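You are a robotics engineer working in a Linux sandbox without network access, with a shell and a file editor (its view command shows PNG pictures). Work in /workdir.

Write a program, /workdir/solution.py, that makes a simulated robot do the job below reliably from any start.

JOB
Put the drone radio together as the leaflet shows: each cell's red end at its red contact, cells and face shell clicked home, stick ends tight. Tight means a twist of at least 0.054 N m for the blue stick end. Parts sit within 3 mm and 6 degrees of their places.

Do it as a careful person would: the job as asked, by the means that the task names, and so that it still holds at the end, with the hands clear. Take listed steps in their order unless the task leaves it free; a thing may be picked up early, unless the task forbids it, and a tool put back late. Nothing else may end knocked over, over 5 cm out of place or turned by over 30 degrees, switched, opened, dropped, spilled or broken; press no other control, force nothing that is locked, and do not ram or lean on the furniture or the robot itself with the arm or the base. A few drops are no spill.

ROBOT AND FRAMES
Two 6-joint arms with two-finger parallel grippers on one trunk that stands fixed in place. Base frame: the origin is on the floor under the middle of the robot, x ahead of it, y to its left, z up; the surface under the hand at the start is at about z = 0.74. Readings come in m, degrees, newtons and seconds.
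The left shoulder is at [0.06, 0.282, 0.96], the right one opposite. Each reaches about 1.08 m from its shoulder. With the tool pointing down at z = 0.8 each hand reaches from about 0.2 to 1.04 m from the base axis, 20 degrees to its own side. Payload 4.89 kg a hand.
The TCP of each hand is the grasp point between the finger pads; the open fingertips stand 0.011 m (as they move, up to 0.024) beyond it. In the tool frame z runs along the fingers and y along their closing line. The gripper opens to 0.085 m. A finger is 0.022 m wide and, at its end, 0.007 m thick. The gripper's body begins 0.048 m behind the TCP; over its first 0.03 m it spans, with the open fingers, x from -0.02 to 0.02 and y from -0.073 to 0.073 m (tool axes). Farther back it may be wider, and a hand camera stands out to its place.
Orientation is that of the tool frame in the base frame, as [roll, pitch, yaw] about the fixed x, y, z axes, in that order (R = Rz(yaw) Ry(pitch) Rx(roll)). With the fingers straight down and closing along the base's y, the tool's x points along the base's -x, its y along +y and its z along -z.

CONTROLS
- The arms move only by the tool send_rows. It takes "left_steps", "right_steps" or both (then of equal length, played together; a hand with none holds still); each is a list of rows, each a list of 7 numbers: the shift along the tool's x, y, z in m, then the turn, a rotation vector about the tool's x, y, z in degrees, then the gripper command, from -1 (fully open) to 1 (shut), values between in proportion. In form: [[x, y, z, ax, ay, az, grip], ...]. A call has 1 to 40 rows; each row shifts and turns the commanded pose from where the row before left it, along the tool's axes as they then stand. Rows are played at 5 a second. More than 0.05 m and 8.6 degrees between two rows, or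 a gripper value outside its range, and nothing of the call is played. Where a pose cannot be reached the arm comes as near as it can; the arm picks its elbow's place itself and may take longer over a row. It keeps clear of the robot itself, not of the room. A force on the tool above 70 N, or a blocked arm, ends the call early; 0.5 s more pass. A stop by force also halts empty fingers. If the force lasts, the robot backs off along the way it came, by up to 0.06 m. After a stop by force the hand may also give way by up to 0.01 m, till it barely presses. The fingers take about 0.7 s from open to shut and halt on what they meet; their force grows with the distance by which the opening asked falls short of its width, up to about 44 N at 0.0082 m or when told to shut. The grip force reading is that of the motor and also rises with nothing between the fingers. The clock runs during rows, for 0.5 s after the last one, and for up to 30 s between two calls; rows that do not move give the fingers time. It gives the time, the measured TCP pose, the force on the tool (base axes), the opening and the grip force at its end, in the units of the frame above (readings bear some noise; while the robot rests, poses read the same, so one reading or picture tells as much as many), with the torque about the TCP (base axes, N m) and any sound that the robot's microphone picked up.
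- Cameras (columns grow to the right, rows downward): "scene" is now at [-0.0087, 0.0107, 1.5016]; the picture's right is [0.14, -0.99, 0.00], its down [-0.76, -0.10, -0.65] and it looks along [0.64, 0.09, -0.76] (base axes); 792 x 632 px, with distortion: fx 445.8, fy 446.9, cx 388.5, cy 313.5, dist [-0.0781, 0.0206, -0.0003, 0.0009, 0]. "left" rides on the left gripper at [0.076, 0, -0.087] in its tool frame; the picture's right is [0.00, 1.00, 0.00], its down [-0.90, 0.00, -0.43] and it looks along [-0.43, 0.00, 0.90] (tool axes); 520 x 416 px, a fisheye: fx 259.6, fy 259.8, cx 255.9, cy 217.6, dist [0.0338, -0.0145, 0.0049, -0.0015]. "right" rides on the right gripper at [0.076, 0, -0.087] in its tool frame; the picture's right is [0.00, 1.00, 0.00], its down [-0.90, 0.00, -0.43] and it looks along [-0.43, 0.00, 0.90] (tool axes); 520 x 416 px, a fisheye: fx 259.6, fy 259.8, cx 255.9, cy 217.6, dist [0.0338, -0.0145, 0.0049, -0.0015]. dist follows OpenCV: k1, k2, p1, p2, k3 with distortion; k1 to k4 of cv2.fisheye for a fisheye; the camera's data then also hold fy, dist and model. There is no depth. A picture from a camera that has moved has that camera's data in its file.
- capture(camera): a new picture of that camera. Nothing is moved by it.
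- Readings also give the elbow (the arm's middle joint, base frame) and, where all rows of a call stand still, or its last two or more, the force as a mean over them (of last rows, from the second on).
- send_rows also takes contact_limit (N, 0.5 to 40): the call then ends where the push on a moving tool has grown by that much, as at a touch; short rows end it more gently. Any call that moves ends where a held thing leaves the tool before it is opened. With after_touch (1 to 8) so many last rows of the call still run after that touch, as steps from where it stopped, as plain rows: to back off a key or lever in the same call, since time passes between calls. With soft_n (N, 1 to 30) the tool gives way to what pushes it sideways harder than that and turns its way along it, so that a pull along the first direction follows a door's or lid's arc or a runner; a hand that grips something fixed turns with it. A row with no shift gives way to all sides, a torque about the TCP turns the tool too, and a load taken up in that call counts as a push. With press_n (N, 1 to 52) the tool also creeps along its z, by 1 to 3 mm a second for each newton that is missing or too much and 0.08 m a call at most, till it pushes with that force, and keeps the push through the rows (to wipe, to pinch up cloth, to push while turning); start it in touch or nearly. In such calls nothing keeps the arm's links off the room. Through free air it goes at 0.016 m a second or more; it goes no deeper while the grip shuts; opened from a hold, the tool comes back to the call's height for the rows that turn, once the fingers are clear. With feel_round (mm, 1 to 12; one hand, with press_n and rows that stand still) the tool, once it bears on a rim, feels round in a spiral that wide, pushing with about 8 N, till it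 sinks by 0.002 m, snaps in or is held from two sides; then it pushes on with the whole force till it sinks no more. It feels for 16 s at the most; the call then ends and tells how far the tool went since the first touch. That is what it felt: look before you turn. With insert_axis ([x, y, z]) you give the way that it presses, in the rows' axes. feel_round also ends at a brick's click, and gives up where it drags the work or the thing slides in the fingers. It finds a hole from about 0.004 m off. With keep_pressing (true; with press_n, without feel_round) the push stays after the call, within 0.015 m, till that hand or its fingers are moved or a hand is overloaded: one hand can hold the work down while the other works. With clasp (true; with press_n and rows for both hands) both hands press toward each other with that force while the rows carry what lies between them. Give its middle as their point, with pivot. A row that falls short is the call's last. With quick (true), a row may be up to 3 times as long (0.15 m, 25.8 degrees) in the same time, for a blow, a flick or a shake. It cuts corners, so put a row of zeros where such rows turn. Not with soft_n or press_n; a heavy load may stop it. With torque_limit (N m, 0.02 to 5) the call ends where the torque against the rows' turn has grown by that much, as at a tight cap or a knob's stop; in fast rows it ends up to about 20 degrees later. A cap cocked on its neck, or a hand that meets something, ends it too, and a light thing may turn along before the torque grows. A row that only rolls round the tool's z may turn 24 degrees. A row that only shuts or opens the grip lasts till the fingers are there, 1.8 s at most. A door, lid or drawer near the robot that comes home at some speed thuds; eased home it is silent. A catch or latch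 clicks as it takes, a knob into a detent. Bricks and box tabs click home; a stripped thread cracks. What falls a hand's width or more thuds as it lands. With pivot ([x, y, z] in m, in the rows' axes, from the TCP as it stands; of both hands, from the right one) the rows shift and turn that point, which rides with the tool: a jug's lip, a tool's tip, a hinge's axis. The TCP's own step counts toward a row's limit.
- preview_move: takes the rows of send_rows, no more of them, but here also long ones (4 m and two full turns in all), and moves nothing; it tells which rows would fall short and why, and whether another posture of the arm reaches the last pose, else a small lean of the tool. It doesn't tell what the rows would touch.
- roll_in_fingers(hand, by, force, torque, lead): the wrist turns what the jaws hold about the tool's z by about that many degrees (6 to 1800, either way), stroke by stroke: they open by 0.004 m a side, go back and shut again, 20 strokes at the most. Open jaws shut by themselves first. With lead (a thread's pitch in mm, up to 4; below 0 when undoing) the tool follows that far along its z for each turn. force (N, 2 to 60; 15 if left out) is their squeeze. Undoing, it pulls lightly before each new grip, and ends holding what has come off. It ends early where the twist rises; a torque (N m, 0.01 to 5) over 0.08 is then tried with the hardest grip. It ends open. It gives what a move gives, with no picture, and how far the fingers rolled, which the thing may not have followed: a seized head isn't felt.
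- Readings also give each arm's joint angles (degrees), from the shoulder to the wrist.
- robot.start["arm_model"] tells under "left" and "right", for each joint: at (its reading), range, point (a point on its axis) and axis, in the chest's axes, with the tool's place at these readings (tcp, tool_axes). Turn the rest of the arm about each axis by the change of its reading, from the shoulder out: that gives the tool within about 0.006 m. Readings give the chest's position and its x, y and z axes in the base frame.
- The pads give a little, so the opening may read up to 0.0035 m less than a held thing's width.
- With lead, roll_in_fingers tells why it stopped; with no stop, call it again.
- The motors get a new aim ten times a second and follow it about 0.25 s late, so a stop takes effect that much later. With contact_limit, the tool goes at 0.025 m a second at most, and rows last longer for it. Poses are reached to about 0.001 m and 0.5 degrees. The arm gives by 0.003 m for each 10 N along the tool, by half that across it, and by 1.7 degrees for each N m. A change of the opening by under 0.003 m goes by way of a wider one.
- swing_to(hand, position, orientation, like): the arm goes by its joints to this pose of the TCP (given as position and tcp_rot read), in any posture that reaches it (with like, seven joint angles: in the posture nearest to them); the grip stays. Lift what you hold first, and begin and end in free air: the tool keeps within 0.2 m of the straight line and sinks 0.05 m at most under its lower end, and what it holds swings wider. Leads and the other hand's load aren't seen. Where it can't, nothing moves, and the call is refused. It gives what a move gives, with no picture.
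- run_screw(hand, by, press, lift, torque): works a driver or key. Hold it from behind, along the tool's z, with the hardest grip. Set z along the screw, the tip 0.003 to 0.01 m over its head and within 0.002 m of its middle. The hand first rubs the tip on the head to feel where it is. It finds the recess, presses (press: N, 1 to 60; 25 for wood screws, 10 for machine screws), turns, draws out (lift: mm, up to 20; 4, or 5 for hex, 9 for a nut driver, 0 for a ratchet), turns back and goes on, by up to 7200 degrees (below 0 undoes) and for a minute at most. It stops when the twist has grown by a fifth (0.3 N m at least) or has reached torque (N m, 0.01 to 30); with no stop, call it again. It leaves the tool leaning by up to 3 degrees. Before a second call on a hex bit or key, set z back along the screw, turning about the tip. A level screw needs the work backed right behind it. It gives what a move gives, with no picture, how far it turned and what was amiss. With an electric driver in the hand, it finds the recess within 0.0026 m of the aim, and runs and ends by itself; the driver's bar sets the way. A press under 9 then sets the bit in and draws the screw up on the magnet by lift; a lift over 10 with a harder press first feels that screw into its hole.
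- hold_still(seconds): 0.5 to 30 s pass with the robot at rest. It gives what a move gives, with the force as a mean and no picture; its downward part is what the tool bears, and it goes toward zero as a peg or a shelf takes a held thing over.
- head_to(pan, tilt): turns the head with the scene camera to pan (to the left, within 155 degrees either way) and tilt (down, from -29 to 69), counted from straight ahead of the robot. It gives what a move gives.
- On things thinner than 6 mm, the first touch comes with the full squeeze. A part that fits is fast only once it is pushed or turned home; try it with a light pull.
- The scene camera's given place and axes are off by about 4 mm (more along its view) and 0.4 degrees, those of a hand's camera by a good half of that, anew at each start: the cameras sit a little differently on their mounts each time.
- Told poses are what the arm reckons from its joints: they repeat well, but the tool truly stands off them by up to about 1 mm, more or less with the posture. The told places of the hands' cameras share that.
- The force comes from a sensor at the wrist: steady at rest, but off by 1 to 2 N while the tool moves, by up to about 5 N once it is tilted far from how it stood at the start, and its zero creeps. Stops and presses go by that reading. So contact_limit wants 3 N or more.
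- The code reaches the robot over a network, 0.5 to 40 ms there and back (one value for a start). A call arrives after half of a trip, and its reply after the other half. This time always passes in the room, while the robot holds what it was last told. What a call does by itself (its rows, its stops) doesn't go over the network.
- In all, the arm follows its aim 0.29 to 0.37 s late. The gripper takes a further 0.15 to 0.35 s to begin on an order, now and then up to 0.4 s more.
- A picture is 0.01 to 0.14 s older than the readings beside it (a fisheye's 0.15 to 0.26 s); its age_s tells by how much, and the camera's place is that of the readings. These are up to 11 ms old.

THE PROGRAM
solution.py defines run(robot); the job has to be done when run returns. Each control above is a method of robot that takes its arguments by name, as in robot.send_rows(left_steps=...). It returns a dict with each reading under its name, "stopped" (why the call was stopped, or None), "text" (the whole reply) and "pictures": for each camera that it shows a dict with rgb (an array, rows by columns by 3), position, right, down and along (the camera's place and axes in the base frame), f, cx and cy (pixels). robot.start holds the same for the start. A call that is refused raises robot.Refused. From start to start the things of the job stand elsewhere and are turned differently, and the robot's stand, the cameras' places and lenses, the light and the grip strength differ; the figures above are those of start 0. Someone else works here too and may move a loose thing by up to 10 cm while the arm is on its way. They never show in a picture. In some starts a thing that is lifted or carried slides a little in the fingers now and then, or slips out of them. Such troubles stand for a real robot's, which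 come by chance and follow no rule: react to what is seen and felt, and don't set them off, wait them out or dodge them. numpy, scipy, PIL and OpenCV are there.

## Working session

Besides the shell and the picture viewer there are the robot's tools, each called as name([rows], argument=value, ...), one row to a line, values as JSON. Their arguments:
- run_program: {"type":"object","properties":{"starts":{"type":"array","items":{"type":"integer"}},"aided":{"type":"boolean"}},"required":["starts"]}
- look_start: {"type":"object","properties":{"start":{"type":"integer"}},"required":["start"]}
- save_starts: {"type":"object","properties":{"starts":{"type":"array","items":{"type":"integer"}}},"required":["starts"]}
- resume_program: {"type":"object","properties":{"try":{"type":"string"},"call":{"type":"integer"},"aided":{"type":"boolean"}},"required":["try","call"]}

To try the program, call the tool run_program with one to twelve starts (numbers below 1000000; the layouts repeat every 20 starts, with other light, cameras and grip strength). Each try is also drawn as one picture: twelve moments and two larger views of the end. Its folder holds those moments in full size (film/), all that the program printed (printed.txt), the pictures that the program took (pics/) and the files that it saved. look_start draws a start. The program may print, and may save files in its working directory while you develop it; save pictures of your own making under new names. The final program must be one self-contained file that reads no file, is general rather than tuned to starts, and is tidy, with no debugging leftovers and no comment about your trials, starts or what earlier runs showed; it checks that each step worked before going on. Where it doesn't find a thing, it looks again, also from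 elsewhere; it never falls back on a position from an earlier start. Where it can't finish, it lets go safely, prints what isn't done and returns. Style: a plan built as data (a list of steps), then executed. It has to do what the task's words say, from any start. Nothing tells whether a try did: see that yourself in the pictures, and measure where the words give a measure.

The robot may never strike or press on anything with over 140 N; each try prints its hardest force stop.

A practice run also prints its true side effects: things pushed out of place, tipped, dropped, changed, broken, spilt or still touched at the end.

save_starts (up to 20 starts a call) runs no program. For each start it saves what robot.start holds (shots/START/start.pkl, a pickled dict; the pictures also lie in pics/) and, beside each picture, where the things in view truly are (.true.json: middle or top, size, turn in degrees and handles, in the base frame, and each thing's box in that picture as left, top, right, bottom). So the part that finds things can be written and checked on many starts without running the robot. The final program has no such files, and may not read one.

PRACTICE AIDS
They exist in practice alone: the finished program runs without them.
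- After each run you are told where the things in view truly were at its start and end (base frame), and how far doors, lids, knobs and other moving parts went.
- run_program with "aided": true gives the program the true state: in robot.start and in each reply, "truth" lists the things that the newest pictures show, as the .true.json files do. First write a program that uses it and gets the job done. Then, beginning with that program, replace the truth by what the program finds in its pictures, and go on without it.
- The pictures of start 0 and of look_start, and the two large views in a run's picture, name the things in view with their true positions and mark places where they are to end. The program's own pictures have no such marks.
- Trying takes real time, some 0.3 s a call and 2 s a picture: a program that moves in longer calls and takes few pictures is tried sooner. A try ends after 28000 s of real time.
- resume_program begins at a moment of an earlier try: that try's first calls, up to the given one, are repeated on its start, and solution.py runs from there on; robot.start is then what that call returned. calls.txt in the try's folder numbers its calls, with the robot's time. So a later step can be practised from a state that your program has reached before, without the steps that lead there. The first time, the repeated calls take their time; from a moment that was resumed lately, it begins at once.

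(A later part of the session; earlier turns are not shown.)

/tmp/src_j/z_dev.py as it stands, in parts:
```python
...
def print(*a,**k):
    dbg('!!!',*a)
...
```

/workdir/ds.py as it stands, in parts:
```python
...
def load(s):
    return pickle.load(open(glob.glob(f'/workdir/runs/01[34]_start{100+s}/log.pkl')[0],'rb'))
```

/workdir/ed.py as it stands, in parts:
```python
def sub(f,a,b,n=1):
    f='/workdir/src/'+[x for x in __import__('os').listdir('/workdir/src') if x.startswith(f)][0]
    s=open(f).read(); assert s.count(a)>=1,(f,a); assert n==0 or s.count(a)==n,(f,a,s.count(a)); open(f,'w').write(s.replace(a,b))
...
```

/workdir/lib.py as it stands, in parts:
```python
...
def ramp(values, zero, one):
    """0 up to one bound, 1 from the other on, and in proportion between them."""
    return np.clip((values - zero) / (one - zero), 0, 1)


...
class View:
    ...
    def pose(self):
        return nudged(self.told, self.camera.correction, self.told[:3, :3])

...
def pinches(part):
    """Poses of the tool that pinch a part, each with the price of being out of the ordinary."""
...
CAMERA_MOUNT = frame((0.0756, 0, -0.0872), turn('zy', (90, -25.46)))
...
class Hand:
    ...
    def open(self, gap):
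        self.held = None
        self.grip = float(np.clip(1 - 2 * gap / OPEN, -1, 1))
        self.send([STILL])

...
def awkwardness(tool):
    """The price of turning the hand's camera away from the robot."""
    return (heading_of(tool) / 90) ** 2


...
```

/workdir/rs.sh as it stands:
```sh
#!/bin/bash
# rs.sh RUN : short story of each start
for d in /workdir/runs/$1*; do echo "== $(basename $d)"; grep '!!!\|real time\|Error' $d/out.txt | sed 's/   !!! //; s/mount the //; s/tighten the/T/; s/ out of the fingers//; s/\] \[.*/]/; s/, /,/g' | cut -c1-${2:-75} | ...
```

```bash
cd /workdir; cat src/d_*.py src/e_*.py
```

```text
# ---------------------------------------------------------------------------------------------
# The kinds of part
# ---------------------------------------------------------------------------------------------

@dataclass(eq=False)
class Kind:
    """A kind of part: how it looks, how it lies and how it is taken."""
    name: str
    model: Model
    shades: tuple           # the shades that tell it from other things
    grain: float            # resolution of the search for it
    tile: float             # width of that search's tiles, over the camera's height
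    level: float            # height of its telling features when it rests
    attitudes: list         # the ways in which it normally rests
    tumbles: list           # the other ways in which it may lie after a fall
    freedom: tuple          # doubt in a pose found by that search, see fit()
    rating: float = 0.0     # the least rating of a true sighting from close by
    overrun: float = 1.0    # the weight of its shades well beyond its outline, as on a plug
    spins: tuple = (0,)     # turns about its z that leave it the same
    jaws: tuple = ()        # bearings about its z at which the fingers can close; none if round
    spans: tuple = ()       # its widths between the fingers along its x, y and z, in millimetres
    play: float = 0.0       # by how much more they open to take it
    pinch: float = 0.0      # the place on its z that is pinched ...
    depth: float = 0.0      # ... how far the fingertips reach beyond that ...
    slack: float = 0.0      # ... and by how much they may fall short
    loom: float = 0.0       # by how much it seems nearer to the camera than it is when held


def headings(step, lean=0, span=360):
    return [turn('yz', (lean, heading)) for heading in np.arange(0, span, step)]


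QUARTERS, ALL_ROUND = (0, 90, 180, 270), tuple(range(0, 360, 15))
ON_TABLE = (10, 10, 0.02, 0.02, 0.02, 6)
IN_FINGERS = (2, 0.5, 2, 0.5, 4, 0.5)
ANYHOW = (8, 8, 8, 15, 15, 15)
PROP_HEIGHT = 20 * MM   # of the blocks and rests on which a part may lie

BACK = Kind('back shell', BACK_SHELL, (BLACK, GREEN), grain=4 * MM, tile=3, level=7 * MM,
            attitudes=headings(10), tumbles=[], freedom=ON_TABLE)
FACE = Kind('face shell', FACE_SHELL, (WHITE, BLACK), grain=3 * MM, tile=3, level=20 * MM,
            attitudes=headings(10), tumbles=[], freedom=ON_TABLE, rating=0.4, jaws=QUARTERS,
            spans=(12, 22, 34), play=14 * MM, pinch=28 * MM, depth=6 * MM, slack=3 * MM,
            loom=0.4 * MM)
CELLS = Kind('cell', CELL, (GREEN, RED), grain=2 * MM, tile=0.5, level=9 * MM,
             attitudes=headings(15, 90),
             tumbles=headings(45, 60) + headings(45, 120) + headings(360) + headings(360, 180),
             freedom=(8, 8, 4, 10, 10, 10), rating=0.45,
             spans=(18, 18, 65), play=14 * MM, pinch=0, depth=7 * MM, slack=4 * MM, loom=0.7 * MM)
GIMBALS = Kind('gimbal', GIMBAL, (BLACK, WHITE), grain=1.5 * MM, tile=0.3, level=26 * MM,
               attitudes=headings(15, span=90),
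               tumbles=headings(30, 90) + headings(45, 25) + headings(45, 140),
               freedom=ON_TABLE, rating=0.38, spins=QUARTERS, jaws=QUARTERS,
               spans=(40, 40, 45), play=14 * MM, pinch=15 * MM, depth=5.5 * MM, slack=6 * MM)
ENDS = Kind('stick end', STICK_END, (BLUE,), grain=1.5 * MM, tile=0.3, level=10 * MM,
            attitudes=headings(360), tumbles=headings(30, 90) + headings(360, 180),
            freedom=(8, 8, 5, 0.02, 0.02, 0.02), rating=0.6, overrun=3, spins=ALL_ROUND,
            spans=(14, 14, 18), play=12 * MM, pinch=11 * MM, depth=7 * MM, slack=8.5 * MM,
            loom=0.7 * MM)

Part = namedtuple('Part', 'kind pose')


def body_of(part):
    return Body(part.kind.model, part.pose)


def least_resemblance(pose, patches, fallen):
    scores = np.array([patch.resemblance(pose, fallen) for patch in patches])
    return np.nanmin(scores) if np.isfinite(scores).any() else 0.0


def overlap(kind, pose, views, known, fallen=False):
    """The least resemblance over those views that show the part."""
    patches = [Patch(kind, view, middle_of(kind, pose), known) for view in views]
    return least_resemblance(pose, patches, fallen)


def rate(kind, pose, views, known, freedom, axes=np.eye(3), fallen=False):
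    """Refines the pose of a part and rates, from 0 to 1, how well the views bear it out.

    No part can be sunk in the table, and a fallen one has to lie on something.
    """
    pose, quality = fit([(kind.model, np.eye(4))], pose, views, freedom, known, axes)
    rise = pose[2, 3] + kind.model.lowest(pose[:3, :3]) - TABLE
    afloat = min(rise - PROP_HEIGHT, clearance(known, apply(pose, kind.model.lattice(3))).min())
    credible = ramp(max(-rise, afloat if fallen else 0), 12 * MM, 5 * MM)
    return credible * quality * overlap(kind, pose, views, known, fallen), pose


def guesses_after_fall(kind, pose, views, known):
    """The likeliest poses, at any height and in any attitude, of what the first view shows."""
    middle = middle_of(kind, pose)
    sight = unit(middle - views[0].pose[:3, 3])
    patches = [Patch(kind, view, middle, known, 30 * MM, 1) for view in views[:2]]
    merit = functools.partial(least_resemblance, patches=patches, fallen=True)

    def climb(pose, steps):
        """Shifts a pose for as long as its resemblance grows."""
        best = merit(pose)
        for step, shift in itertools.product(steps, (sight, *np.eye(3)[:2])):
            for sign in (1, -1):
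                while (trial := merit(shifted(pose, sign * step * shift))) > best:
                    best, pose = trial, shifted(pose, sign * step * shift)
        return best, pose

    rises = np.arange(-4, 42, 4) * MM
    pose = max((shifted(pose, sight * rise / sight[2]) for rise in rises), key=merit)
    poses = [centred(kind.model, rotation, middle_of(kind, pose))
             for rotation in kind.tumbles + kind.attitudes[::3]]
    poses = sorted(poses, key=merit, reverse=True)[:16]
    climbed = best_first(climb(other, (6 * MM, 2 * MM)) for other in poses + [pose])
    return [pose, *poses[:3], *(other for _, other in climbed[:4])]


def sightings(kind, views, area, known, fallen=False, most=4):
    """Where two or more views agree on a kind of part, as (rating, pose), best first."""
    source = {id(pose): (score, pose, view) for view in views
              for score, pose in spot(kind, view, area, known, fallen)}
    rated = []
    for _, pose in distinct(kind, [found[:2] for found in source.values()])[:most]:
        first, middle = source[id(pose)][2], middle_of(kind, pose)
        rest = [view for view in views if view is not first and view.sees(middle[None])[0]]
        seeing = [first] + sorted(rest, key=lambda view: apart(view.pose, pose))[:2]
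        if rest and fallen:
            rated += [rate(kind, guess, seeing, known, ANYHOW, fallen=True)
                      for guess in guesses_after_fall(kind, pose, seeing, known)]
        elif rest:
            rated.append(rate(kind, pose, seeing, known, kind.freedom))
    return unexplained(kind, rated, known)


def unexplained(kind, rated, known):
    """The (rating, pose) pairs, best first, that lie neither in a known body nor in each other."""
    kept = []
    for rating, pose in best_first(rated):
        bodies = [*known, *(Body(kind.model, other) for _, other in kept)]
        if clearance(bodies, middle_of(kind, pose)[None])[0] > 4 * MM:
            kept.append((rating, pose))
    return kept


def hole_first(pose, views):
    """The pose of a stick end, turned end for end if the views show its dark hole at the head."""
    turned = pose @ frame(2 * STICK_END.middle, turn('x', 180))
    circle = np.array([rotation[:, 0] for rotation in headings(30)])
    evidence = 0
    for view, (foot, sign) in itertools.product(views, ((pose, 1), (turned, -1))):
        squareness = foot[:3, 2] @ unit(foot[:3, 3] - view.pose[:3, 3])
        centre, rim = (view.sample(view.image, view.project(apply(foot, circle * radius)))[:, 2] + 1
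                       for radius in (1 * MM, 4.2 * MM))
        evidence += sign * ramp(squareness, 0.45, 0.9) * (0.65 - centre.min() / np.median(rim))
    return turned if evidence < 0 else pose


# ---------------------------------------------------------------------------------------------
# Ways to hold a part
# ---------------------------------------------------------------------------------------------

LEANS = (-30, 60)   # how far the tool can lean near the table, with its camera down and up


def top_of(part, up=UP):
    """The direction of a part that points up when it is mounted; for a cell, that nearest to up."""
    axis = part.pose[:3, 2]
    return unit(up - axis * (axis @ up) + [1e-6, 0, 0]) if part.kind is CELLS else axis


def width_of(held):
    """The width between the fingers of a part whose pose is given in the tool frame."""
    return held.kind.spans[np.abs(held.pose[1, :3]).argmax()] * MM


def righting(held):
    """The tool's lean for setting a held part down, and the quarter turns that it is then off."""
    top = top_of(held, -UP)
    if abs(top[1]) > 0.7:
        return 0, 2
    tilt = np.degrees(np.arctan2(top[0], -top[2]))
    quarters = next(n for n in (0, 1, -1, 2, -2) if LEANS[0] - 15 <= tilt - 90 * n <= LEANS[1] + 15)
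    return np.clip(tilt - 90 * quarters, *LEANS), abs(quarters)


def closing_lines(part):
    """The directions along which the fingers can close on a part as it lies."""
    kind, axes = part.kind, part.pose[:3, :3]
    if not kind.jaws and abs(axes[2, 2]) < np.cos(np.radians(8)):
        lines = [unit(np.cross(UP, axes[:, 2])), axes[:, 2]]
        lines += [-line for line in lines]
    else:
        lines = [axes @ turn('z', angle)[:, 0] for angle in kind.jaws or ALL_ROUND]
    return [line for line in lines if abs(line[2]) < 0.5]


def pinches(part):
    """Poses of the tool that pinch a part, each with the price of being out of the ordinary."""
    kind, pose = part
    for line in closing_lines(part):
        down, top = unit(line * line[2] - UP), top_of(part)
        tilt = np.degrees(np.arctan2(np.cross(top, down) @ line, -down @ top))
        tilt *= abs(top @ line) < 0.7
        crosswise = kind is CELLS and abs(line @ pose[:3, 2]) < 0.5
        places = (0, 12, -12, 24, -24) if crosswise else (0,)
        for lean in {np.clip(tilt, -30, 30), *([-30, -15, 0, 15, 30] if abs(tilt) > 10 else [])}:
            along = spun(line * lean) @ down
            axes = np.column_stack([np.cross(line, along), line, along])
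            held = Part(kind, inverse(frame(rotation=axes)) @ pose)
            width = width_of(held)
            price = abs(wrap(tilt - lean)) / 8 + 8 * righting(held)[1] + width / MM / kind.spans[0]
            for place, aside in itertools.product(places, (0, 4, -4, 8, -8)):
                pinch = frame(apply(pose, UP * (kind.pinch + place * MM)), axes)
                yield (price + (abs(place) + abs(aside)) / 2,
                       pinch @ frame([aside * MM, 0, kind.depth - fingertip_depth(width)]))


def setting(held, seat):
    """The pose of the tool that puts a held part at a seat, with the camera towards the robot."""
    kind, in_tool = held
    if kind is CELLS:
        along, down = in_tool[:3, 2], -top_of(held, -UP)
        axes = np.column_stack([down, np.cross(along, down), along])
        return seat @ inverse(frame(in_tool[:3, 3], axes))
    tools = [seat @ frame(rotation=turn('z', spin)) @ inverse(in_tool) for spin in kind.spins]
    return min(tools, key=lambda tool: abs(heading_of(tool)))


# ---------------------------------------------------------------------------------------------
# Hands
# ---------------------------------------------------------------------------------------------

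CAMERA_MOUNT = frame((0.0756, 0, -0.0872), turn('zy', (90, -25.46)))
SHOULDERS = {'left': (0.06, 0.42, 0.96), 'right': (0.06, -0.42, 0.96)}   # on the first joint's axis
ARM_OFFSET, WRIST_LENGTH, HAND_LENGTH = 0.1335, 0.1, 0.242
STILL = np.zeros(6)
OPEN = 0.085
REACH = 0.795
WRIST_RANGE = 168
ROW_TURN = 8

Posture = namedtuple('Posture', 'swing twist stretch height')


class Setback(Exception):
    """An attempt at a step went wrong; another may be made."""


def tool_rotation(heading, lean=np.zeros(3)):
    """Fingers down and camera looking along a heading, then leaned by a rotation vector."""
    return spun(lean) @ turn('xyz', (180, 0, 180 + heading))


def lean_of(tool):
    return unit(np.cross(-UP, tool[:3, 2])) * angle_between(-UP, tool[:3, 2])


def heading_of(tool):
    return bearing(spun(-lean_of(tool)) @ -tool[:3, 0])


class Hand:
    """One arm with its gripper and camera. aim is the commanded pose of the tool."""

    def __init__(self, robot, side):
        self.robot, self.side = robot, side
        self.shoulder = np.array(SHOULDERS[side])
        self.camera = Camera()
        self.calibrated = False
        self.grip = -1.0
        self.held = None    # a part in the fingers, with its pose in the tool frame
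        self.lost = None    # a part that has left them, with the pose at which it did
        self.sounds = ''
        self._read(robot.start)
        self.aim = self.pose

    def _read(self, reply):
        side, text = self.side, reply.get('text', '')
        self.pose = frame(reply[side + '_position'], turn('xyz', reply[side + '_tcp_rot']))
        self.gap = reply[side + '_finger_gap']
        self.torque = np.array(reply[side + '_ft_torque'])
        self.stopped = reply.get('stopped') or ('out of reach' if 'out of reach' in text else '')
        self.sounds += ' '.join(line for line in text.splitlines() if line.startswith('heard'))

    def call(self, control, resync=False, **arguments):
        """Uses one of the robot's controls, and notices if the held part is lost meanwhile."""
        reply = getattr(self.robot, control)(**arguments)
        self._read(reply)
        if resync or self.stopped:
            self.aim = self.pose
        if self.held and ('left the tool' in self.stopped or self.gap < 0.6 * width_of(self.held)):
            self.held, self.lost = None, Part(self.held.kind, self.pose @ self.held.pose)
            raise Setback(f'the {self.lost.kind.name} slipped out of the fingers')
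        return reply

    def send(self, rows, **options):
        """Plays rows of shifts and turns. Tells whether they all ran."""
        for first in range(0, len(rows), 40):
            steps = [[*map(float, row), self.grip] for row in rows[first:first + 40]]
            self.call('send_rows', resync='press_n' in options,
                      **{self.side + '_steps': steps}, **options)
            if self.stopped:
                return False
        return True

    def posture(self, tool):
        """How the arm stands at a pose of the tool."""
        wrist = apply(tool, -UP * HAND_LENGTH) - self.shoulder
        offset = np.copysign(ARM_OFFSET, self.shoulder[1])
        skew = np.arcsin(np.clip(offset / np.hypot(*wrist[:2]), -1, 1))
        swing = bearing(wrist) + np.degrees(skew)
        across = turn('z', swing)[:, 1]
        ahead = unit(np.cross(tool[:3, 2], across))
        forearm = wrist - WRIST_LENGTH * ahead + offset * across
        return Posture(swing, angle_between(ahead, -tool[:3, 0]), np.linalg.norm(forearm),
                       self.shoulder[2] + forearm[2] - TABLE)

    def reaches(self, tool):
        posture = self.posture(tool)
        return posture.twist < WRIST_RANGE and posture.stretch < REACH and posture.height > 0.12

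    def winding(self, tool):
        """The heading of a pose of the tool, counted from the middle of the wrist's range."""
        swing = self.posture(tool).swing
        return swing + wrap(heading_of(tool) - swing)

    def rows_to(self, goal, step):
        """Rows along a straight line, with the wrist turning the way that its range allows."""
        start = self.aim
        first, last = self.winding(start), self.winding(goal)
        shift, lean = goal[:3, 3] - start[:3, 3], lean_of(goal) - lean_of(start)
        turning = abs(last - first) + np.linalg.norm(lean)
        count = int(max(np.linalg.norm(shift) / step, turning / ROW_TURN)) + 1
        rows = []
        if np.allclose(start, goal, atol=5e-5):
            return rows
        for part in np.arange(1, count + 1) / count:
            rotation = tool_rotation(first + part * (last - first), lean_of(start) + part * lean)
            change = inverse(self.aim) @ frame(start[:3, 3] + part * shift, rotation)
            spin = Rotation.from_matrix(change[:3, :3]).as_rotvec(degrees=True)
            row = np.r_[np.round(change[:3, 3], 4), np.round(spin, 2)]
            self.aim = self.aim @ frame(row[:3], spun(row[3:]))
            rows.append(row)
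        return rows

    def move(self, *goals, step=0.03):
        """Moves through free air, from goal to goal, and comes to rest."""
        rows = [row for goal in goals for row in self.rows_to(goal, step)]
        if not self.send(rows + [STILL] * 4):
            raise Setback(f'the {self.side} arm was stopped: {self.stopped}')
        if np.linalg.norm(self.pose[:3, 3] - goals[-1][:3, 3]) > 6 * MM:
            self.aim = self.pose
            raise Setback(f'the {self.side} arm fell short')

    def feel(self, goal, limit, step=2 * MM):
        """Moves slowly until the push has grown by a limit. Tells whether it got there freely."""
        return self.send(self.rows_to(goal, step) + [STILL] * 2, contact_limit=limit)

    def travel(self, goal, height, frontier):
        """Goes up, over and down. Beyond the frontier, an x, it only goes straight in and out."""
        goals = [goal]
        turning = abs(self.winding(goal) - self.winding(self.aim))
        turning += angle_between(self.aim[:3, 2], goal[:3, 2])
        if apart(self.aim, goal) > 0.05 or turning > 30:
            first, last = (at_height(pose, max(height, pose[2, 3])) for pose in (self.aim, goal))
            inside = [shifted(end, [min(0, frontier - end[0, 3]), 0, 0]) for end in (first, last)]
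            goals = [first, *inside, last, goal]
        elif goal[2, 3] > self.aim[2, 3]:
            goals = [at_height(self.aim, goal[2, 3]), goal]
        self.move(*goals, step=0.025 if self.held else 0.04)

    def overhang(self):
        """How far the fingers, or what they hold, reach below the TCP."""
        if not self.held:
            return fingertip_depth(0)
        model, pose = body_of(self.held)
        return apply(pose, model.middle)[2] + np.abs(pose[2, :3]) @ model.half

    def open(self, gap):
        self.held = None
        self.grip = float(np.clip(1 - 2 * gap / OPEN, -1, 1))
        self.send([STILL])

    def shut(self):
        self.open(0)

    @property
    def pinching(self):
        return self.grip == 1

    def twist(self, degrees):
        """Turns the tool about its z and tells the torque about the vertical that it then bears."""
        self.send(self.rows_to(self.aim @ frame(rotation=turn('z', degrees)), MM))
        return self.torque[2]

    def look(self):
        """A picture. Its camera's place also tells best where the tool has come to."""
        picture = self.robot.capture(camera=self.side)['pictures'][self.side]
        self.aim = self.pose = camera_pose(picture) @ inverse(CAMERA_MOUNT)
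        return View(picture, self.camera, [Body(gripper_model(self.gap), self.pose)])
```

```bash
cd /workdir; ls shots | head -50 | tr '\n' ' '; echo; python - <<'E'
import json,glob,os
import numpy as np
d=sorted(glob.glob('shots/*'),key=lambda s:int(s.split('/')[1]))[:20]
f=glob.glob(d[0]+'/**/*.true.json',recursive=True); print(f)
print(open([x for x in f if 'scene' in x][0]).read()[:2500])
E
```

```text
0 1 10 11 12 13 14 15 16 17 18 19 2 3 4 5 6 7 8 9 
['shots/0/pics/000_scene.true.json', 'shots/0/pics/000_right.true.json', 'shots/0/pics/000_left.true.json']
{"time_s": 0.0, "things": [{"name": "radio back shell", "centre": [0.662, 0.094, 0.751], "size": [0.17, 0.139, 0.022], "yaw": -177.0, "tilt": 0, "foot_top_z": [0.74, 0.762], "box": [356, 270, 423, 334]}, {"name": "stick gimbal", "centre": [0.682, -0.222, 0.762], "size": [0.04, 0.04, 0.045], "yaw": 78.0, "tilt": 0, "foot_top_z": [0.74, 0.785], "box": [521, 295, 543, 318]}, {"name": "stick gimbal", "centre": [0.704, -0.019, 0.762], "size": [0.04, 0.04, 0.045], "yaw": -87.0, "tilt": 0, "foot_top_z": [0.74, 0.785], "box": [433, 279, 451, 300]}, {"name": "lithium cell", "centre": [0.517, 0.072, 0.757], "size": [0.065, 0.018, 0.018], "yaw": 82.0, "tilt": 3, "foot_top_z": [0.748, 0.766], "box": [376, 343, 409, 359]}, {"name": "lithium cell", "centre": [0.596, -0.033, 0.749], "size": [0.065, 0.018, 0.018], "yaw": -73.0, "tilt": 0, "foot_top_z": [0.74, 0.758], "box": [430, 322, 461, 335]}, {"name": "radio face shell", "centre": [0.624, 0.272, 0.757], "size": [0.17, 0.118, 0.034], "yaw": -5.0, "tilt": 0, "foot_top_z": [0.74, 0.774], "box": [272, 271, 347, 341]}, {"name": "blue stick end", "centre": [0.664, -0.077, 0.749], "size": [0.014, 0.014, 0.018], "yaw": -37.0, "tilt": 0, "foot_top_z": [0.74, 0.758], "box": [464,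 302, 471, 312]}, {"name": "blue stick end", "centre": [0.742, -0.082, 0.749], "size": [0.014, 0.014, 0.018], "yaw": -132.0, "tilt": 0, "foot_top_z": [0.74, 0.758], "box": [467, 278, 473, 286]}, {"name": "red plug", "centre": [0.62, -0.272, 0.746], "size": [0.013, 0.013, 0.046], "yaw": 180.0, "tilt": 90, "foot_top_z": [0.738, 0.754], "box": [546, 328, 567, 336]}, {"name": "blue plug", "centre": [0.565, -0.317, 0.746], "size": [0.013, 0.013, 0.046], "yaw": 180.0, "tilt": 90, "foot_top_z": [0.738, 0.754], "box": [570, 351, 593, 358]}, {"name": "green plug", "centre": [0.51, -0.28, 0.746], "size": [0.013, 0.013, 0.05], "yaw": 180.0, "tilt": 90, "foot_top_z": [0.738, 0.754], "box": [554, 371, 579, 379]}, {"name": "yellow plug", "centre": [0.675, -0.33, 0.746], "size": [0.013, 0.013, 0.05], "yaw": 180.0, "tilt": 90, "foot_top_z": [0.738, 0.754], "box": [568, 312, 592, 319]}, {"name": "purple spacer", "centre": [0.688, 0.511, 0.763], "size": [0.011, 0.011, 0.03], "yaw": -90.0, "tilt": 0, "foot_top_z": [0.748, 0.778], "box": [216, 265, 224, 277]}, {"name": "purple spacer", "centre": [0.638, 0.511, 0.763], "size": [0.011, 0.011, 0.03], "yaw": -90.0, "tilt": 0, "foot_top_z": [0.748, 0.778], "box": [207, 280, 216, 292]}, {"name": "purple spacer", "centre": [0.738
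```

```bash
cd /workdir; cat ed.py; cat x_radio.py
```

```text
def sub(f,a,b,n=1):
    f='/workdir/src/'+[x for x in __import__('os').listdir('/workdir/src') if x.startswith(f)][0]
    s=open(f).read(); assert s.count(a)>=1,(f,a); assert n==0 or s.count(a)==n,(f,a,s.count(a)); open(f,'w').write(s.replace(a,b))
def between(f,a,b,new):
    f='/workdir/src/'+[x for x in __import__('os').listdir('/workdir/src') if x.startswith(f)][0]
    s=open(f).read(); i=s.index(a); j=s.index(b,i+1) if b else len(s); open(f,'w').write(s[:i]+new+s[j:])
_bring=Job.bring; _dropped={}; _rng=None
def _bring2(self,hand,step):
    global _rng
    if _rng is None: _rng=np.random.default_rng(int(self.radio[0,3]*1e7))
    if step.name not in _dropped:
        tool=self.setting_for(hand,step); _dropped[step.name]=1
        h=CARRY_HEIGHT+hand.overhang()
        off=_rng.normal(0,1,2)*_rng.choice([0.006,0.015,0.03]); spin=_rng.choice([0,_rng.uniform(-45,45)])
        self.go(hand,tool_at(tool[:2,3]+off,h,heading_of(tool)+spin))
        dbg('!!! DROP',step.name,np.round(off/MM),round(spin),_ps(hand.pose@hand.held.pose))
        g=float(1-2*(hand.gap+0.01)/OPEN)
        hand.robot.send_rows(**{hand.side+'_steps':[[0,0,0,0,0,0,g]]*3})
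        hand.send([STILL]*5)
    _bring(self,hand,step)
Job.bring=_bring2
```

```bash
cd /workdir; python - <<'E'
import json,glob,os
import numpy as np
for s in range(20):
    T=json.load(open(f'shots/{s}/pics/000_scene.true.json'))['things']
    r=[t for t in T if t['name']=='radio back shell'][0]
    L=[t for t in T if 'leaflet' in t['name']]
    parts=[t for t in T if t['name'] in('stick gimbal','lithium cell','radio face shell','blue stick end')]
    print(s,r['centre'][:2],[(np.round(np.subtract(l['centre'],r['centre']),3).tolist(),l['size'],l['yaw'],l['tilt']) for l in L],[(t['name'][:7],round(t['centre'][0]-r['centre'][0],2),round(t['centre'][1]-r['centre'][1],2)) for t in parts if t['centre'][0]-r['centre'][0]>0.01])
E
```

```text
0 [0.662, 0.094] [] [('stick g', 0.02, -0.32), ('stick g', 0.04, -0.11), ('blue st', 0.08, -0.18)]
1 [0.617, 0.103] [] [('blue st', 0.12, 0.06), ('blue st', 0.07, -0.21)]
2 [0.668, 0.098] [([0.225, 0.055, 0.122], [0.42, 0.193, 0.265], -96.0, 0)] [('blue st', 0.11, -0.23)]
3 [0.701, 0.036] [] [('stick g', 0.16, -0.25), ('radio f', 0.02, 0.25), ('blue st', 0.03, -0.16)]
4 [0.723, 0.15] [] []
5 [0.624, 0.055] [([0.241, 0.017, 0.122], [0.42, 0.193, 0.265], -85.0, 0)] [('stick g', 0.07, -0.23), ('blue st', 0.05, -0.18)]
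6 [0.729, 0.092] [] [('stick g', 0.03, -0.12), ('radio f', 0.02, 0.28)]
7 [0.579, 0.168] [] [('radio f', 0.02, 0.25)]
8 [0.612, 0.104] [([0.231, -0.023, 0.122], [0.42, 0.193, 0.265], -101.0, 0)] [('blue st', 0.03, -0.16)]
9 [0.617, 0.132] [([0.29, -0.028, 0.122], [0.42, 0.193, 0.265], -90.0, 0)] [('stick g', 0.1, -0.15), ('blue st', 0.01, -0.13), ('blue st', 0.05, -0.21)]
10 [0.667, 0.069] [] []
11 [0.722, 0.121] [([0.229, -0.011, 0.122], [0.42, 0.193, 0.265], -84.0, 0)] [('blue st', 0.07, -0.15)]
12 [0.688, 0.125] [([0.267, 0.082, 0.122], [0.42, 0.193, 0.265], -83.0, 0)] [('stick g', 0.08, -0.2), ('radio f', 0.02, 0.31), ('blue st', 0.04, -0.14)]
13 [0.67, 0.183] [([0.276, 0.034, 0.122], [0.42, 0.193, 0.265], -101.0, 0)] [('blue st', 0.11, -0.15)]
14 [0.589, 0.148] [([0.195, 0.016, 0.122], [0.42, 0.193, 0.265], -89.0, 0)] [('blue st', 0.07, -0.16)]
15 [0.578, 0.048] [([0.25, 0.09, 0.122], [0.42, 0.193, 0.265], -93.0, 0)] [('blue st', 0.06, -0.13)]
16 [0.674, 0.152] [([0.22, 0.03, 0.122], [0.42, 0.193, 0.265], -89.0, 0)] [('blue st', 0.01, -0.33), ('blue st', 0.05, -0.2)]
17 [0.63, 0.142] [] [('stick g', 0.12, -0.25), ('blue st', 0.07, -0.16)]
18 [0.751, 0.069] [] [('stick g', 0.08, -0.17)]
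19 [0.622, 0.12] [([0.208, 0.019, 0.122], [0.42, 0.193, 0.265], -89.0, 0)] [('blue st', 0.09, -0.27)]
```

```bash
cd /workdir; cp -r src /tmp/src_k; python - <<'E'
from ed import sub
sub('g_',"""        far_back = ramp(pose[0, 3] - self.radio[0, 3], -0.1, 0.05)
        lowest, best = np.inf, None
        for price, tool in sorted(pinches(part), key=lambda pair: pair[0]):
            price += far_back * max(0, -tool[0, 2]) * 20 + (0.2 + far_back) * awkwardness(tool)
""","""        lowest, best = np.inf, None
        for price, tool in sorted(pinches(part), key=lambda pair: pair[0]):
            price += 0.2 * awkwardness(tool) + self.trespass(tool, pose)
""")
sub('g_',"""    def crowding(self, grasp, others):""","""    def trespass(self, tool, pose):
        \"\"\"The price of leaning the hand, or turning its camera, towards the leaflet.\"\"\"
        place, camera = (other[0, 3] - self.radio[0, 3] for other in (pose, tool @ CAMERA_MOUNT))
        return (ramp(place, -0.1, 0.05) * (awkwardness(tool) + 20 * max(0, -tool[0, 2]))
                + 20 * ramp(camera - max(place, 0.08), 0, 0.04))

    def crowding(self, grasp, others):""")
E
grep -n "def ramp" -A4 src/a_geom.py; ./build.sh dev x_radio.py; python -c "import solution"; awk 'length>100' lib.py | wc -l
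```

```text
82:def ramp(values, zero, one):
83-    """0 up to one bound, 1 from the other on, and in proportion between them."""
84-    return np.clip((values - zero) / (one - zero), 0, 1)
85-
86-
0
```

run_program(starts=[539,541,559,554], aided=true)

```text
start 539: the program ran to its end; ended at 1283 s after 487 calls; force stops 0; side effects: none; picture: runs/041_start539/film.png
truly, at the start (base frame, m): radio back shell middle [0.622, 0.12, 0.751], turned -83.0 degrees; stick gimbal middle [0.426, 0.009, 0.762], turned -49.0 degrees; stick gimbal middle [0.54, -0.149, 0.762], turned 156.0 degrees; lithium cell middle [0.449, 0.301, 0.751], turned 30.0 degrees; lithium cell middle [0.467, 0.189, 0.757], turned -64.0 degrees; radio face shell middle [0.599, 0.334, 0.757], turned -90.0 degrees; blue stick end middle [0.406, -0.097, 0.749], turned -109.0 degrees; blue stick end middle [0.709, -0.145, 0.749], turned -5.0 degrees; radio leaflet middle [0.83, 0.139, 0.873], turned -89.0 degrees; red plug middle [0.52, -0.222, 0.746], turned 180.0 degrees; blue plug middle [0.465, -0.267, 0.746], turned 180.0 degrees; yellow plug middle [0.575, -0.28, 0.746], turned 180.0 degrees; green plug middle [0.41, -0.23, 0.746], turned 180.0 degrees; peg block middle [0.57, -0.085, 0.747], turned -90.0 degrees; cell rest middle [0.444, 0.235, 0.749], turned -64.0 degrees; purple spacer middle [0.638, 0.561, 0.763], turned -90.0 degrees
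truly, at the end (base frame, m): radio back shell middle [0.614, 0.118, 0.751], turned -84.0 degrees; stick gimbal middle [0.452, 0.226, 0.76], turned -107.0 degrees; stick gimbal middle [0.54, -0.149, 0.762], turned 156.0 degrees; lithium cell middle [0.569, 0.153, 0.757], turned -83.0 degrees; lithium cell middle [0.577, 0.073, 0.757], turned -84.0 degrees; radio face shell middle [0.599, 0.334, 0.757], turned -90.0 degrees; blue stick end middle [0.406, -0.097, 0.749], turned -109.0 degrees; blue stick end middle [0.709, -0.145, 0.749], turned -5.0 degrees; purple spacer middle [0.488, 0.561, 0.763], turned -90.0 degrees; brass thumb nut middle [0.488, 0.609, 0.753], turned -90.0 degrees; purple spacer middle [0.538, 0.561, 0.763], turned -90.0 degrees; brass thumb nut middle [0.538, 0.609, 0.753], turned -90.0 degrees; orange motor arm middle [0.483, 0.724, 0.757], turned -90.0 degrees; purple spacer middle [0.588, 0.561, 0.763], turned -90.0 degrees; brass thumb nut middle [0.588, 0.609, 0.753], turned -90.0 degrees; peg board middle [0.588, 0.585, 0.747], turned -90.0 degrees

start 541: the program ran to its end; ended at 1106 s after 433 calls; force stops 0; side effects: none; picture: runs/041_start541/film.png
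truly, at the start (base frame, m): radio back shell middle [0.617, 0.103, 0.751], turned -93.0 degrees; stick gimbal middle [0.452, -0.012, 0.762], turned 36.0 degrees; stick gimbal middle [0.58, -0.025, 0.762], turned 177.0 degrees; lithium cell middle [0.419, 0.191, 0.749], turned 88.0 degrees; lithium cell middle [0.435, 0.073, 0.751], turned -170.0 degrees; radio face shell middle [0.59, 0.363, 0.757], turned 148.0 degrees; blue stick end middle [0.735, 0.158, 0.749], turned -25.0 degrees; blue stick end middle [0.689, -0.105, 0.749], turned 179.0 degrees; yellow plug middle [0.625, -0.28, 0.746], turned 180.0 degrees; red plug middle [0.57, -0.222, 0.746], turned 180.0 degrees; cell rest middle [0.473, 0.135, 0.749], turned -85.0 degrees; blue plug middle [0.515, -0.267, 0.746], turned 180.0 degrees; peg block middle [0.62, -0.085, 0.747], turned -90.0 degrees; purple spacer middle [0.588, 0.561, 0.763], turned -90.0 degrees; purple spacer middle [0.538, 0.561, 0.763], turned -90.0 degrees; purple spacer middle [0.638, 0.561, 0.763], turned -90.0 degrees
truly, at the end (base frame, m): radio back shell middle [0.617, 0.101, 0.751], turned -93.0 degrees; stick gimbal middle [0.626, 0.053, 0.766], turned -94.0 degrees; stick gimbal middle [0.63, 0.148, 0.766], turned 86.0 degrees; radio face shell middle [0.606, 0.102, 0.771], turned -93.0 degrees; blue stick end middle [0.63, 0.148, 0.79], turned -58.0 degrees; blue stick end middle [0.626, 0.053, 0.79], turned -180.0 degrees; purple spacer middle [0.538, 0.561, 0.763], turned -90.0 degrees; brass thumb nut middle [0.538, 0.609, 0.753], turned -90.0 degrees; purple spacer middle [0.588, 0.561, 0.763], turned -90.0 degrees; brass thumb nut middle [0.588, 0.609, 0.753], turned -90.0 degrees; orange motor arm middle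 [0.533, 0.724, 0.757], turned -90.0 degrees; purple spacer middle [0.638, 0.561, 0.763], turned -90.0 degrees; brass thumb nut middle [0.638, 0.609, 0.753], turned -90.0 degrees; peg board middle [0.638, 0.585, 0.747], turned -90.0 degrees; silver motor arm middle [0.598, 0.724, 0.757], turned -90.0 degrees

start 559: the program ran to its end; ended at 1164 s after 474 calls; force stops 0; side effects: none; picture: runs/041_start559/film.png
truly, at the start (base frame, m): radio back shell middle [0.622, 0.12, 0.751], turned -83.0 degrees; stick gimbal middle [0.426, 0.009, 0.762], turned -49.0 degrees; stick gimbal middle [0.54, -0.149, 0.762], turned 156.0 degrees; lithium cell middle [0.449, 0.301, 0.751], turned 30.0 degrees; lithium cell middle [0.467, 0.189, 0.757], turned -64.0 degrees; radio face shell middle [0.599, 0.334, 0.757], turned -90.0 degrees; blue stick end middle [0.406, -0.097, 0.749], turned -109.0 degrees; blue stick end middle [0.709, -0.145, 0.749], turned -5.0 degrees; yellow plug middle [0.575, -0.28, 0.746], turned 180.0 degrees; red plug middle [0.52, -0.222, 0.746], turned 180.0 degrees; wiring chart middle [0.89, -0.45, 0.923], turned -90.0 degrees; cell rest middle [0.444, 0.235, 0.749], turned -64.0 degrees; blue plug middle [0.465, -0.267, 0.746], turned 180.0 degrees; peg block middle [0.57, -0.085, 0.747], turned -90.0 degrees; purple spacer middle [0.588, 0.561, 0.763], turned -90.0 degrees; purple spacer middle [0.538, 0.561, 0.763], turned -90.0 degrees
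truly, at the end (base frame, m): radio back shell middle [0.62, 0.12, 0.751], turned -85.0 degrees; stick gimbal middle [0.627, 0.169, 0.766], turned 4.0 degrees; stick gimbal middle [0.635, 0.073, 0.766], turned -176.0 degrees; radio face shell middle [0.609, 0.119, 0.771], turned -85.0 degrees; blue stick end middle [0.627, 0.169, 0.79], turned -123.0 degrees; blue stick end middle [0.635, 0.073, 0.79], turned 64.0 degrees; purple spacer middle [0.488, 0.561, 0.763], turned -90.0 degrees; brass thumb nut middle [0.488, 0.609, 0.753], turned -90.0 degrees; purple spacer middle [0.538, 0.561, 0.763], turned -90.0 degrees; brass thumb nut middle [0.538, 0.609, 0.753], turned -90.0 degrees; purple spacer middle [0.588, 0.561, 0.763], turned -90.0 degrees; orange motor arm middle [0.483, 0.724, 0.757], turned -90.0 degrees; brass thumb nut middle [0.588, 0.609, 0.753], turned -90.0 degrees; peg board middle [0.588, 0.585, 0.747], turned -90.0 degrees; silver motor arm middle [0.548, 0.724, 0.757], turned -90.0 degrees; purple spacer middle [0.638, 0.561, 0.763], turned -90.0 degrees

start 554: the program ran to its end; ended at 1283 s after 514 calls; force stops 0; side effects: none; picture: runs/041_start554/film.png
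truly, at the start (base frame, m): radio back shell middle [0.589, 0.148, 0.751], turned -90.0 degrees; stick gimbal middle [0.433, 0.018, 0.762], turned -57.0 degrees; stick gimbal middle [0.474, 0.359, 0.762], turned -109.0 degrees; lithium cell middle [0.468, 0.242, 0.752], turned 161.0 degrees; lithium cell middle [0.367, 0.102, 0.749], turned 77.0 degrees; radio face shell middle [0.597, 0.356, 0.757], turned -96.0 degrees; blue stick end middle [0.462, -0.054, 0.749], turned -144.0 degrees; blue stick end middle [0.658, -0.014, 0.749], turned 164.0 degrees; peg block middle [0.57, -0.035, 0.747], turned -90.0 degrees; red plug middle [0.52, -0.172, 0.746], turned 180.0 degrees; yellow plug middle [0.575, -0.23, 0.746], turned 180.0 degrees; purple spacer middle [0.488, 0.611, 0.763], turned -90.0 degrees; cell rest middle [0.44, 0.188, 0.749], turned -92.0 degrees; purple spacer middle [0.538, 0.611, 0.763], turned -90.0 degrees; blue plug middle [0.465, -0.217, 0.746], turned 180.0 degrees; green plug middle [0.41, -0.18, 0.746], turned 180.0 degrees
truly, at the end (base frame, m): radio back shell middle [0.592, 0.146, 0.751], turned -91.0 degrees; stick gimbal middle [0.602, 0.098, 0.766], turned -92.0 degrees; stick gimbal middle [0.604, 0.194, 0.766], turned -92.0 degrees; radio face shell middle [0.581, 0.147, 0.771], turned -91.0 degrees; blue stick end middle [0.604, 0.194, 0.79], turned -58.0 degrees; blue stick end middle [0.602, 0.098, 0.79], turned 174.0 degrees; purple spacer middle [0.488, 0.611, 0.763], turned -90.0 degrees; purple spacer middle [0.538, 0.611, 0.763], turned -90.0 degrees; brass thumb nut middle [0.488, 0.659, 0.753], turned -90.0 degrees; brass thumb nut middle [0.538, 0.659, 0.753], turned -90.0 degrees; purple spacer middle [0.588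, 0.611, 0.763], turned -90.0 degrees; orange motor arm middle [0.483, 0.774, 0.757], turned -90.0 degrees; brass thumb nut middle [0.588, 0.659, 0.753], turned -90.0 degrees; peg board middle [0.588, 0.635, 0.747], turned -90.0 degrees; purple spacer middle [0.638, 0.611, 0.763], turned -90.0 degrees; silver motor arm middle [0.548, 0.774, 0.757], turned -90.0 degrees
```

```bash
cd /workdir; ./rs.sh 041 90; echo; grep -n '!!!' runs/041_start539/out.txt | cut -c1-200 | head -50
```

```text
== 041_start539
DROP right cell [-5. -3.] 33 [580.0,72.8,815.3]|right cell: the cell slipped|right cell: it is not home|DROP left cell [-3. -3.] 0 [563.6,148.1,814.8]|left cell: the cell slipped|left gimbal: the fingers missed the gimbal|DROP left gimbal [-80.   8.] -27 [539.0,176.1,805.3]|left gimbal: the gimbal slipped|18 left gimbal: the fingers missed the gimbal|Not done: right gimbal,mount the left gimbal,mount the face shell,mount the right stick en|real time 1207 cpu 460|
== 041_start541
DROP right cell [-2.  2.] 0 [571.0,66.2,813.8]|right cell: the cell slipped|DROP left cell [ 20. -18.] -38 [598.7,126.5,815.3]|left cell: the cell slipped|DROP left gimbal [32.  2.] 21 [663.9,150.3,806.6]|left gimbal: the gimbal slipped|DROP right gimbal [ 2. 24.] -39 [628.1,78.5,806.1]|right gimbal: the gimbal slipped|right gimbal: the fingers met something|DROP face shell [ 10. -60.] 0 [616.8,41.1,805.8]|face shell: the face shell slipped|DROP right stick end [ 2. 12.] 12 [627.7,64.1,805.6]|right stick end: the stick end slipped|right stick end: the stick end has to be taken afresh|DROP left stick end [ 8. 31.] -39 [638.1,180.1,804.8]|left stick end: the stick end slipped|The radio is together.|real time 969 cpu 205|
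== 041_start554
DROP right cell [-13.  53.] 0 [535.3,160.7,813.5]|right cell: the cell slipped|DROP left cell [-36. -27.] 0 [513.1,160.2,814.1]|left cell: the cell slipped|DROP right gimbal [ 92. -47.] 0 [696.4,51.5,805.2]|right gimbal: the gimbal slipped|DROP left gimbal [-1.  5.] -15 [601.7,199.2,805.5]|left gimbal: the gimbal slipped|DROP face shell [-46.  28.] 0 [534.0,173.5,805.6]|2 face shell: the face shell slipped|face shell: the radio has been moved|DROP right stick end [-27. -27.] 0 [575.4,70.9,804.8]|right stick end: the stick end slipped|DROP left stick end [-6.  0.] -2 [596.5,194.8,804.7]|left stick end: the stick end slipped|2 left stick end: the stick end has to be taken afresh|The radio is together.|real time 1193 cpu 295|
== 041_start559
DROP right cell [10. -3.] 0 [594.9,72.6,814.7]|right cell: the cell slipped|right cell: the fingers met something|right cell: the cell has to be taken afresh|DROP left cell [ 6. -7.] 0 [583.2,147.5,814.6]|left cell: the cell slipped|DROP left gimbal [ 34. -18.] 0 [661.8,151.4,804.6]|left gimbal: the gimbal slipped|DROP right gimbal [-11.  -4.] 6 [628.9,69.6,804.0]|right gimbal: the gimbal slipped|DROP face shell [ 5. 16.] -35 [616.9,133.4,805.8]|face shell: the face shell slipped|face shell: the radio has been moved|DROP right stick end [ 35. -44.] 0 [673.9,28.9,805.5]|right stick end: the stick end slipped|DROP left stick end [ 11. -34.] -23 [639.4,134.3,804.9]|left stick end: the stick end slipped|The radio is together.|real time 1016 cpu 217|

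60:   !!! DROP right cell [-5. -3.] 33 [580.0, 72.8, 815.3] [0.639, -0.769, 0.004]
63:   !!! mount the right cell: the cell slipped out of the fingers
118:   !!! mount the right cell: it is not home
185:   !!! DROP left cell [-3. -3.] 0 [563.6, 148.1, 814.8] [0.139, -0.99, -0.002]
188:   !!! mount the left cell: the cell slipped out of the fingers
257:   !!! mount the left gimbal: the fingers missed the gimbal
304:   !!! DROP left gimbal [-80.   8.] -27 [539.0, 176.1, 805.3] [-20.4, 0.1, 0.0]
307:   !!! mount the left gimbal: the gimbal slipped out of the fingers
363:   !!! mount the left gimbal: the fingers missed the gimbal
402:   !!! mount the left gimbal: the fingers missed the gimbal
441:   !!! mount the left gimbal: the fingers missed the gimbal
480:   !!! mount the left gimbal: the fingers missed the gimbal
519:   !!! mount the left gimbal: the fingers missed the gimbal
558:   !!! mount the left gimbal: the fingers missed the gimbal
597:   !!! mount the left gimbal: the fingers missed the gimbal
636:   !!! mount the left gimbal: the fingers missed the gimbal
675:   !!! mount the left gimbal: the fingers missed the gimbal
714:   !!! mount the left gimbal: the fingers missed the gimbal
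753:   !!! mount the left gimbal: the fingers missed the gimbal
792:   !!! mount the left gimbal: the fingers missed the gimbal
831:   !!! mount the left gimbal: the fingers missed the gimbal
870:   !!! mount the left gimbal: the fingers missed the gimbal
909:   !!! mount the left gimbal: the fingers missed the gimbal
948:   !!! mount the left gimbal: the fingers missed the gimbal
987:   !!! mount the left gimbal: the fingers missed the gimbal
1026:   !!! mount the left gimbal: the fingers missed the gimbal
1031:   !!! Not done: mount the right gimbal, mount the left gimbal, mount the face shell, mount the right stick end, tighten the right stick end, mount the left stick end, tighten the left stick end
```

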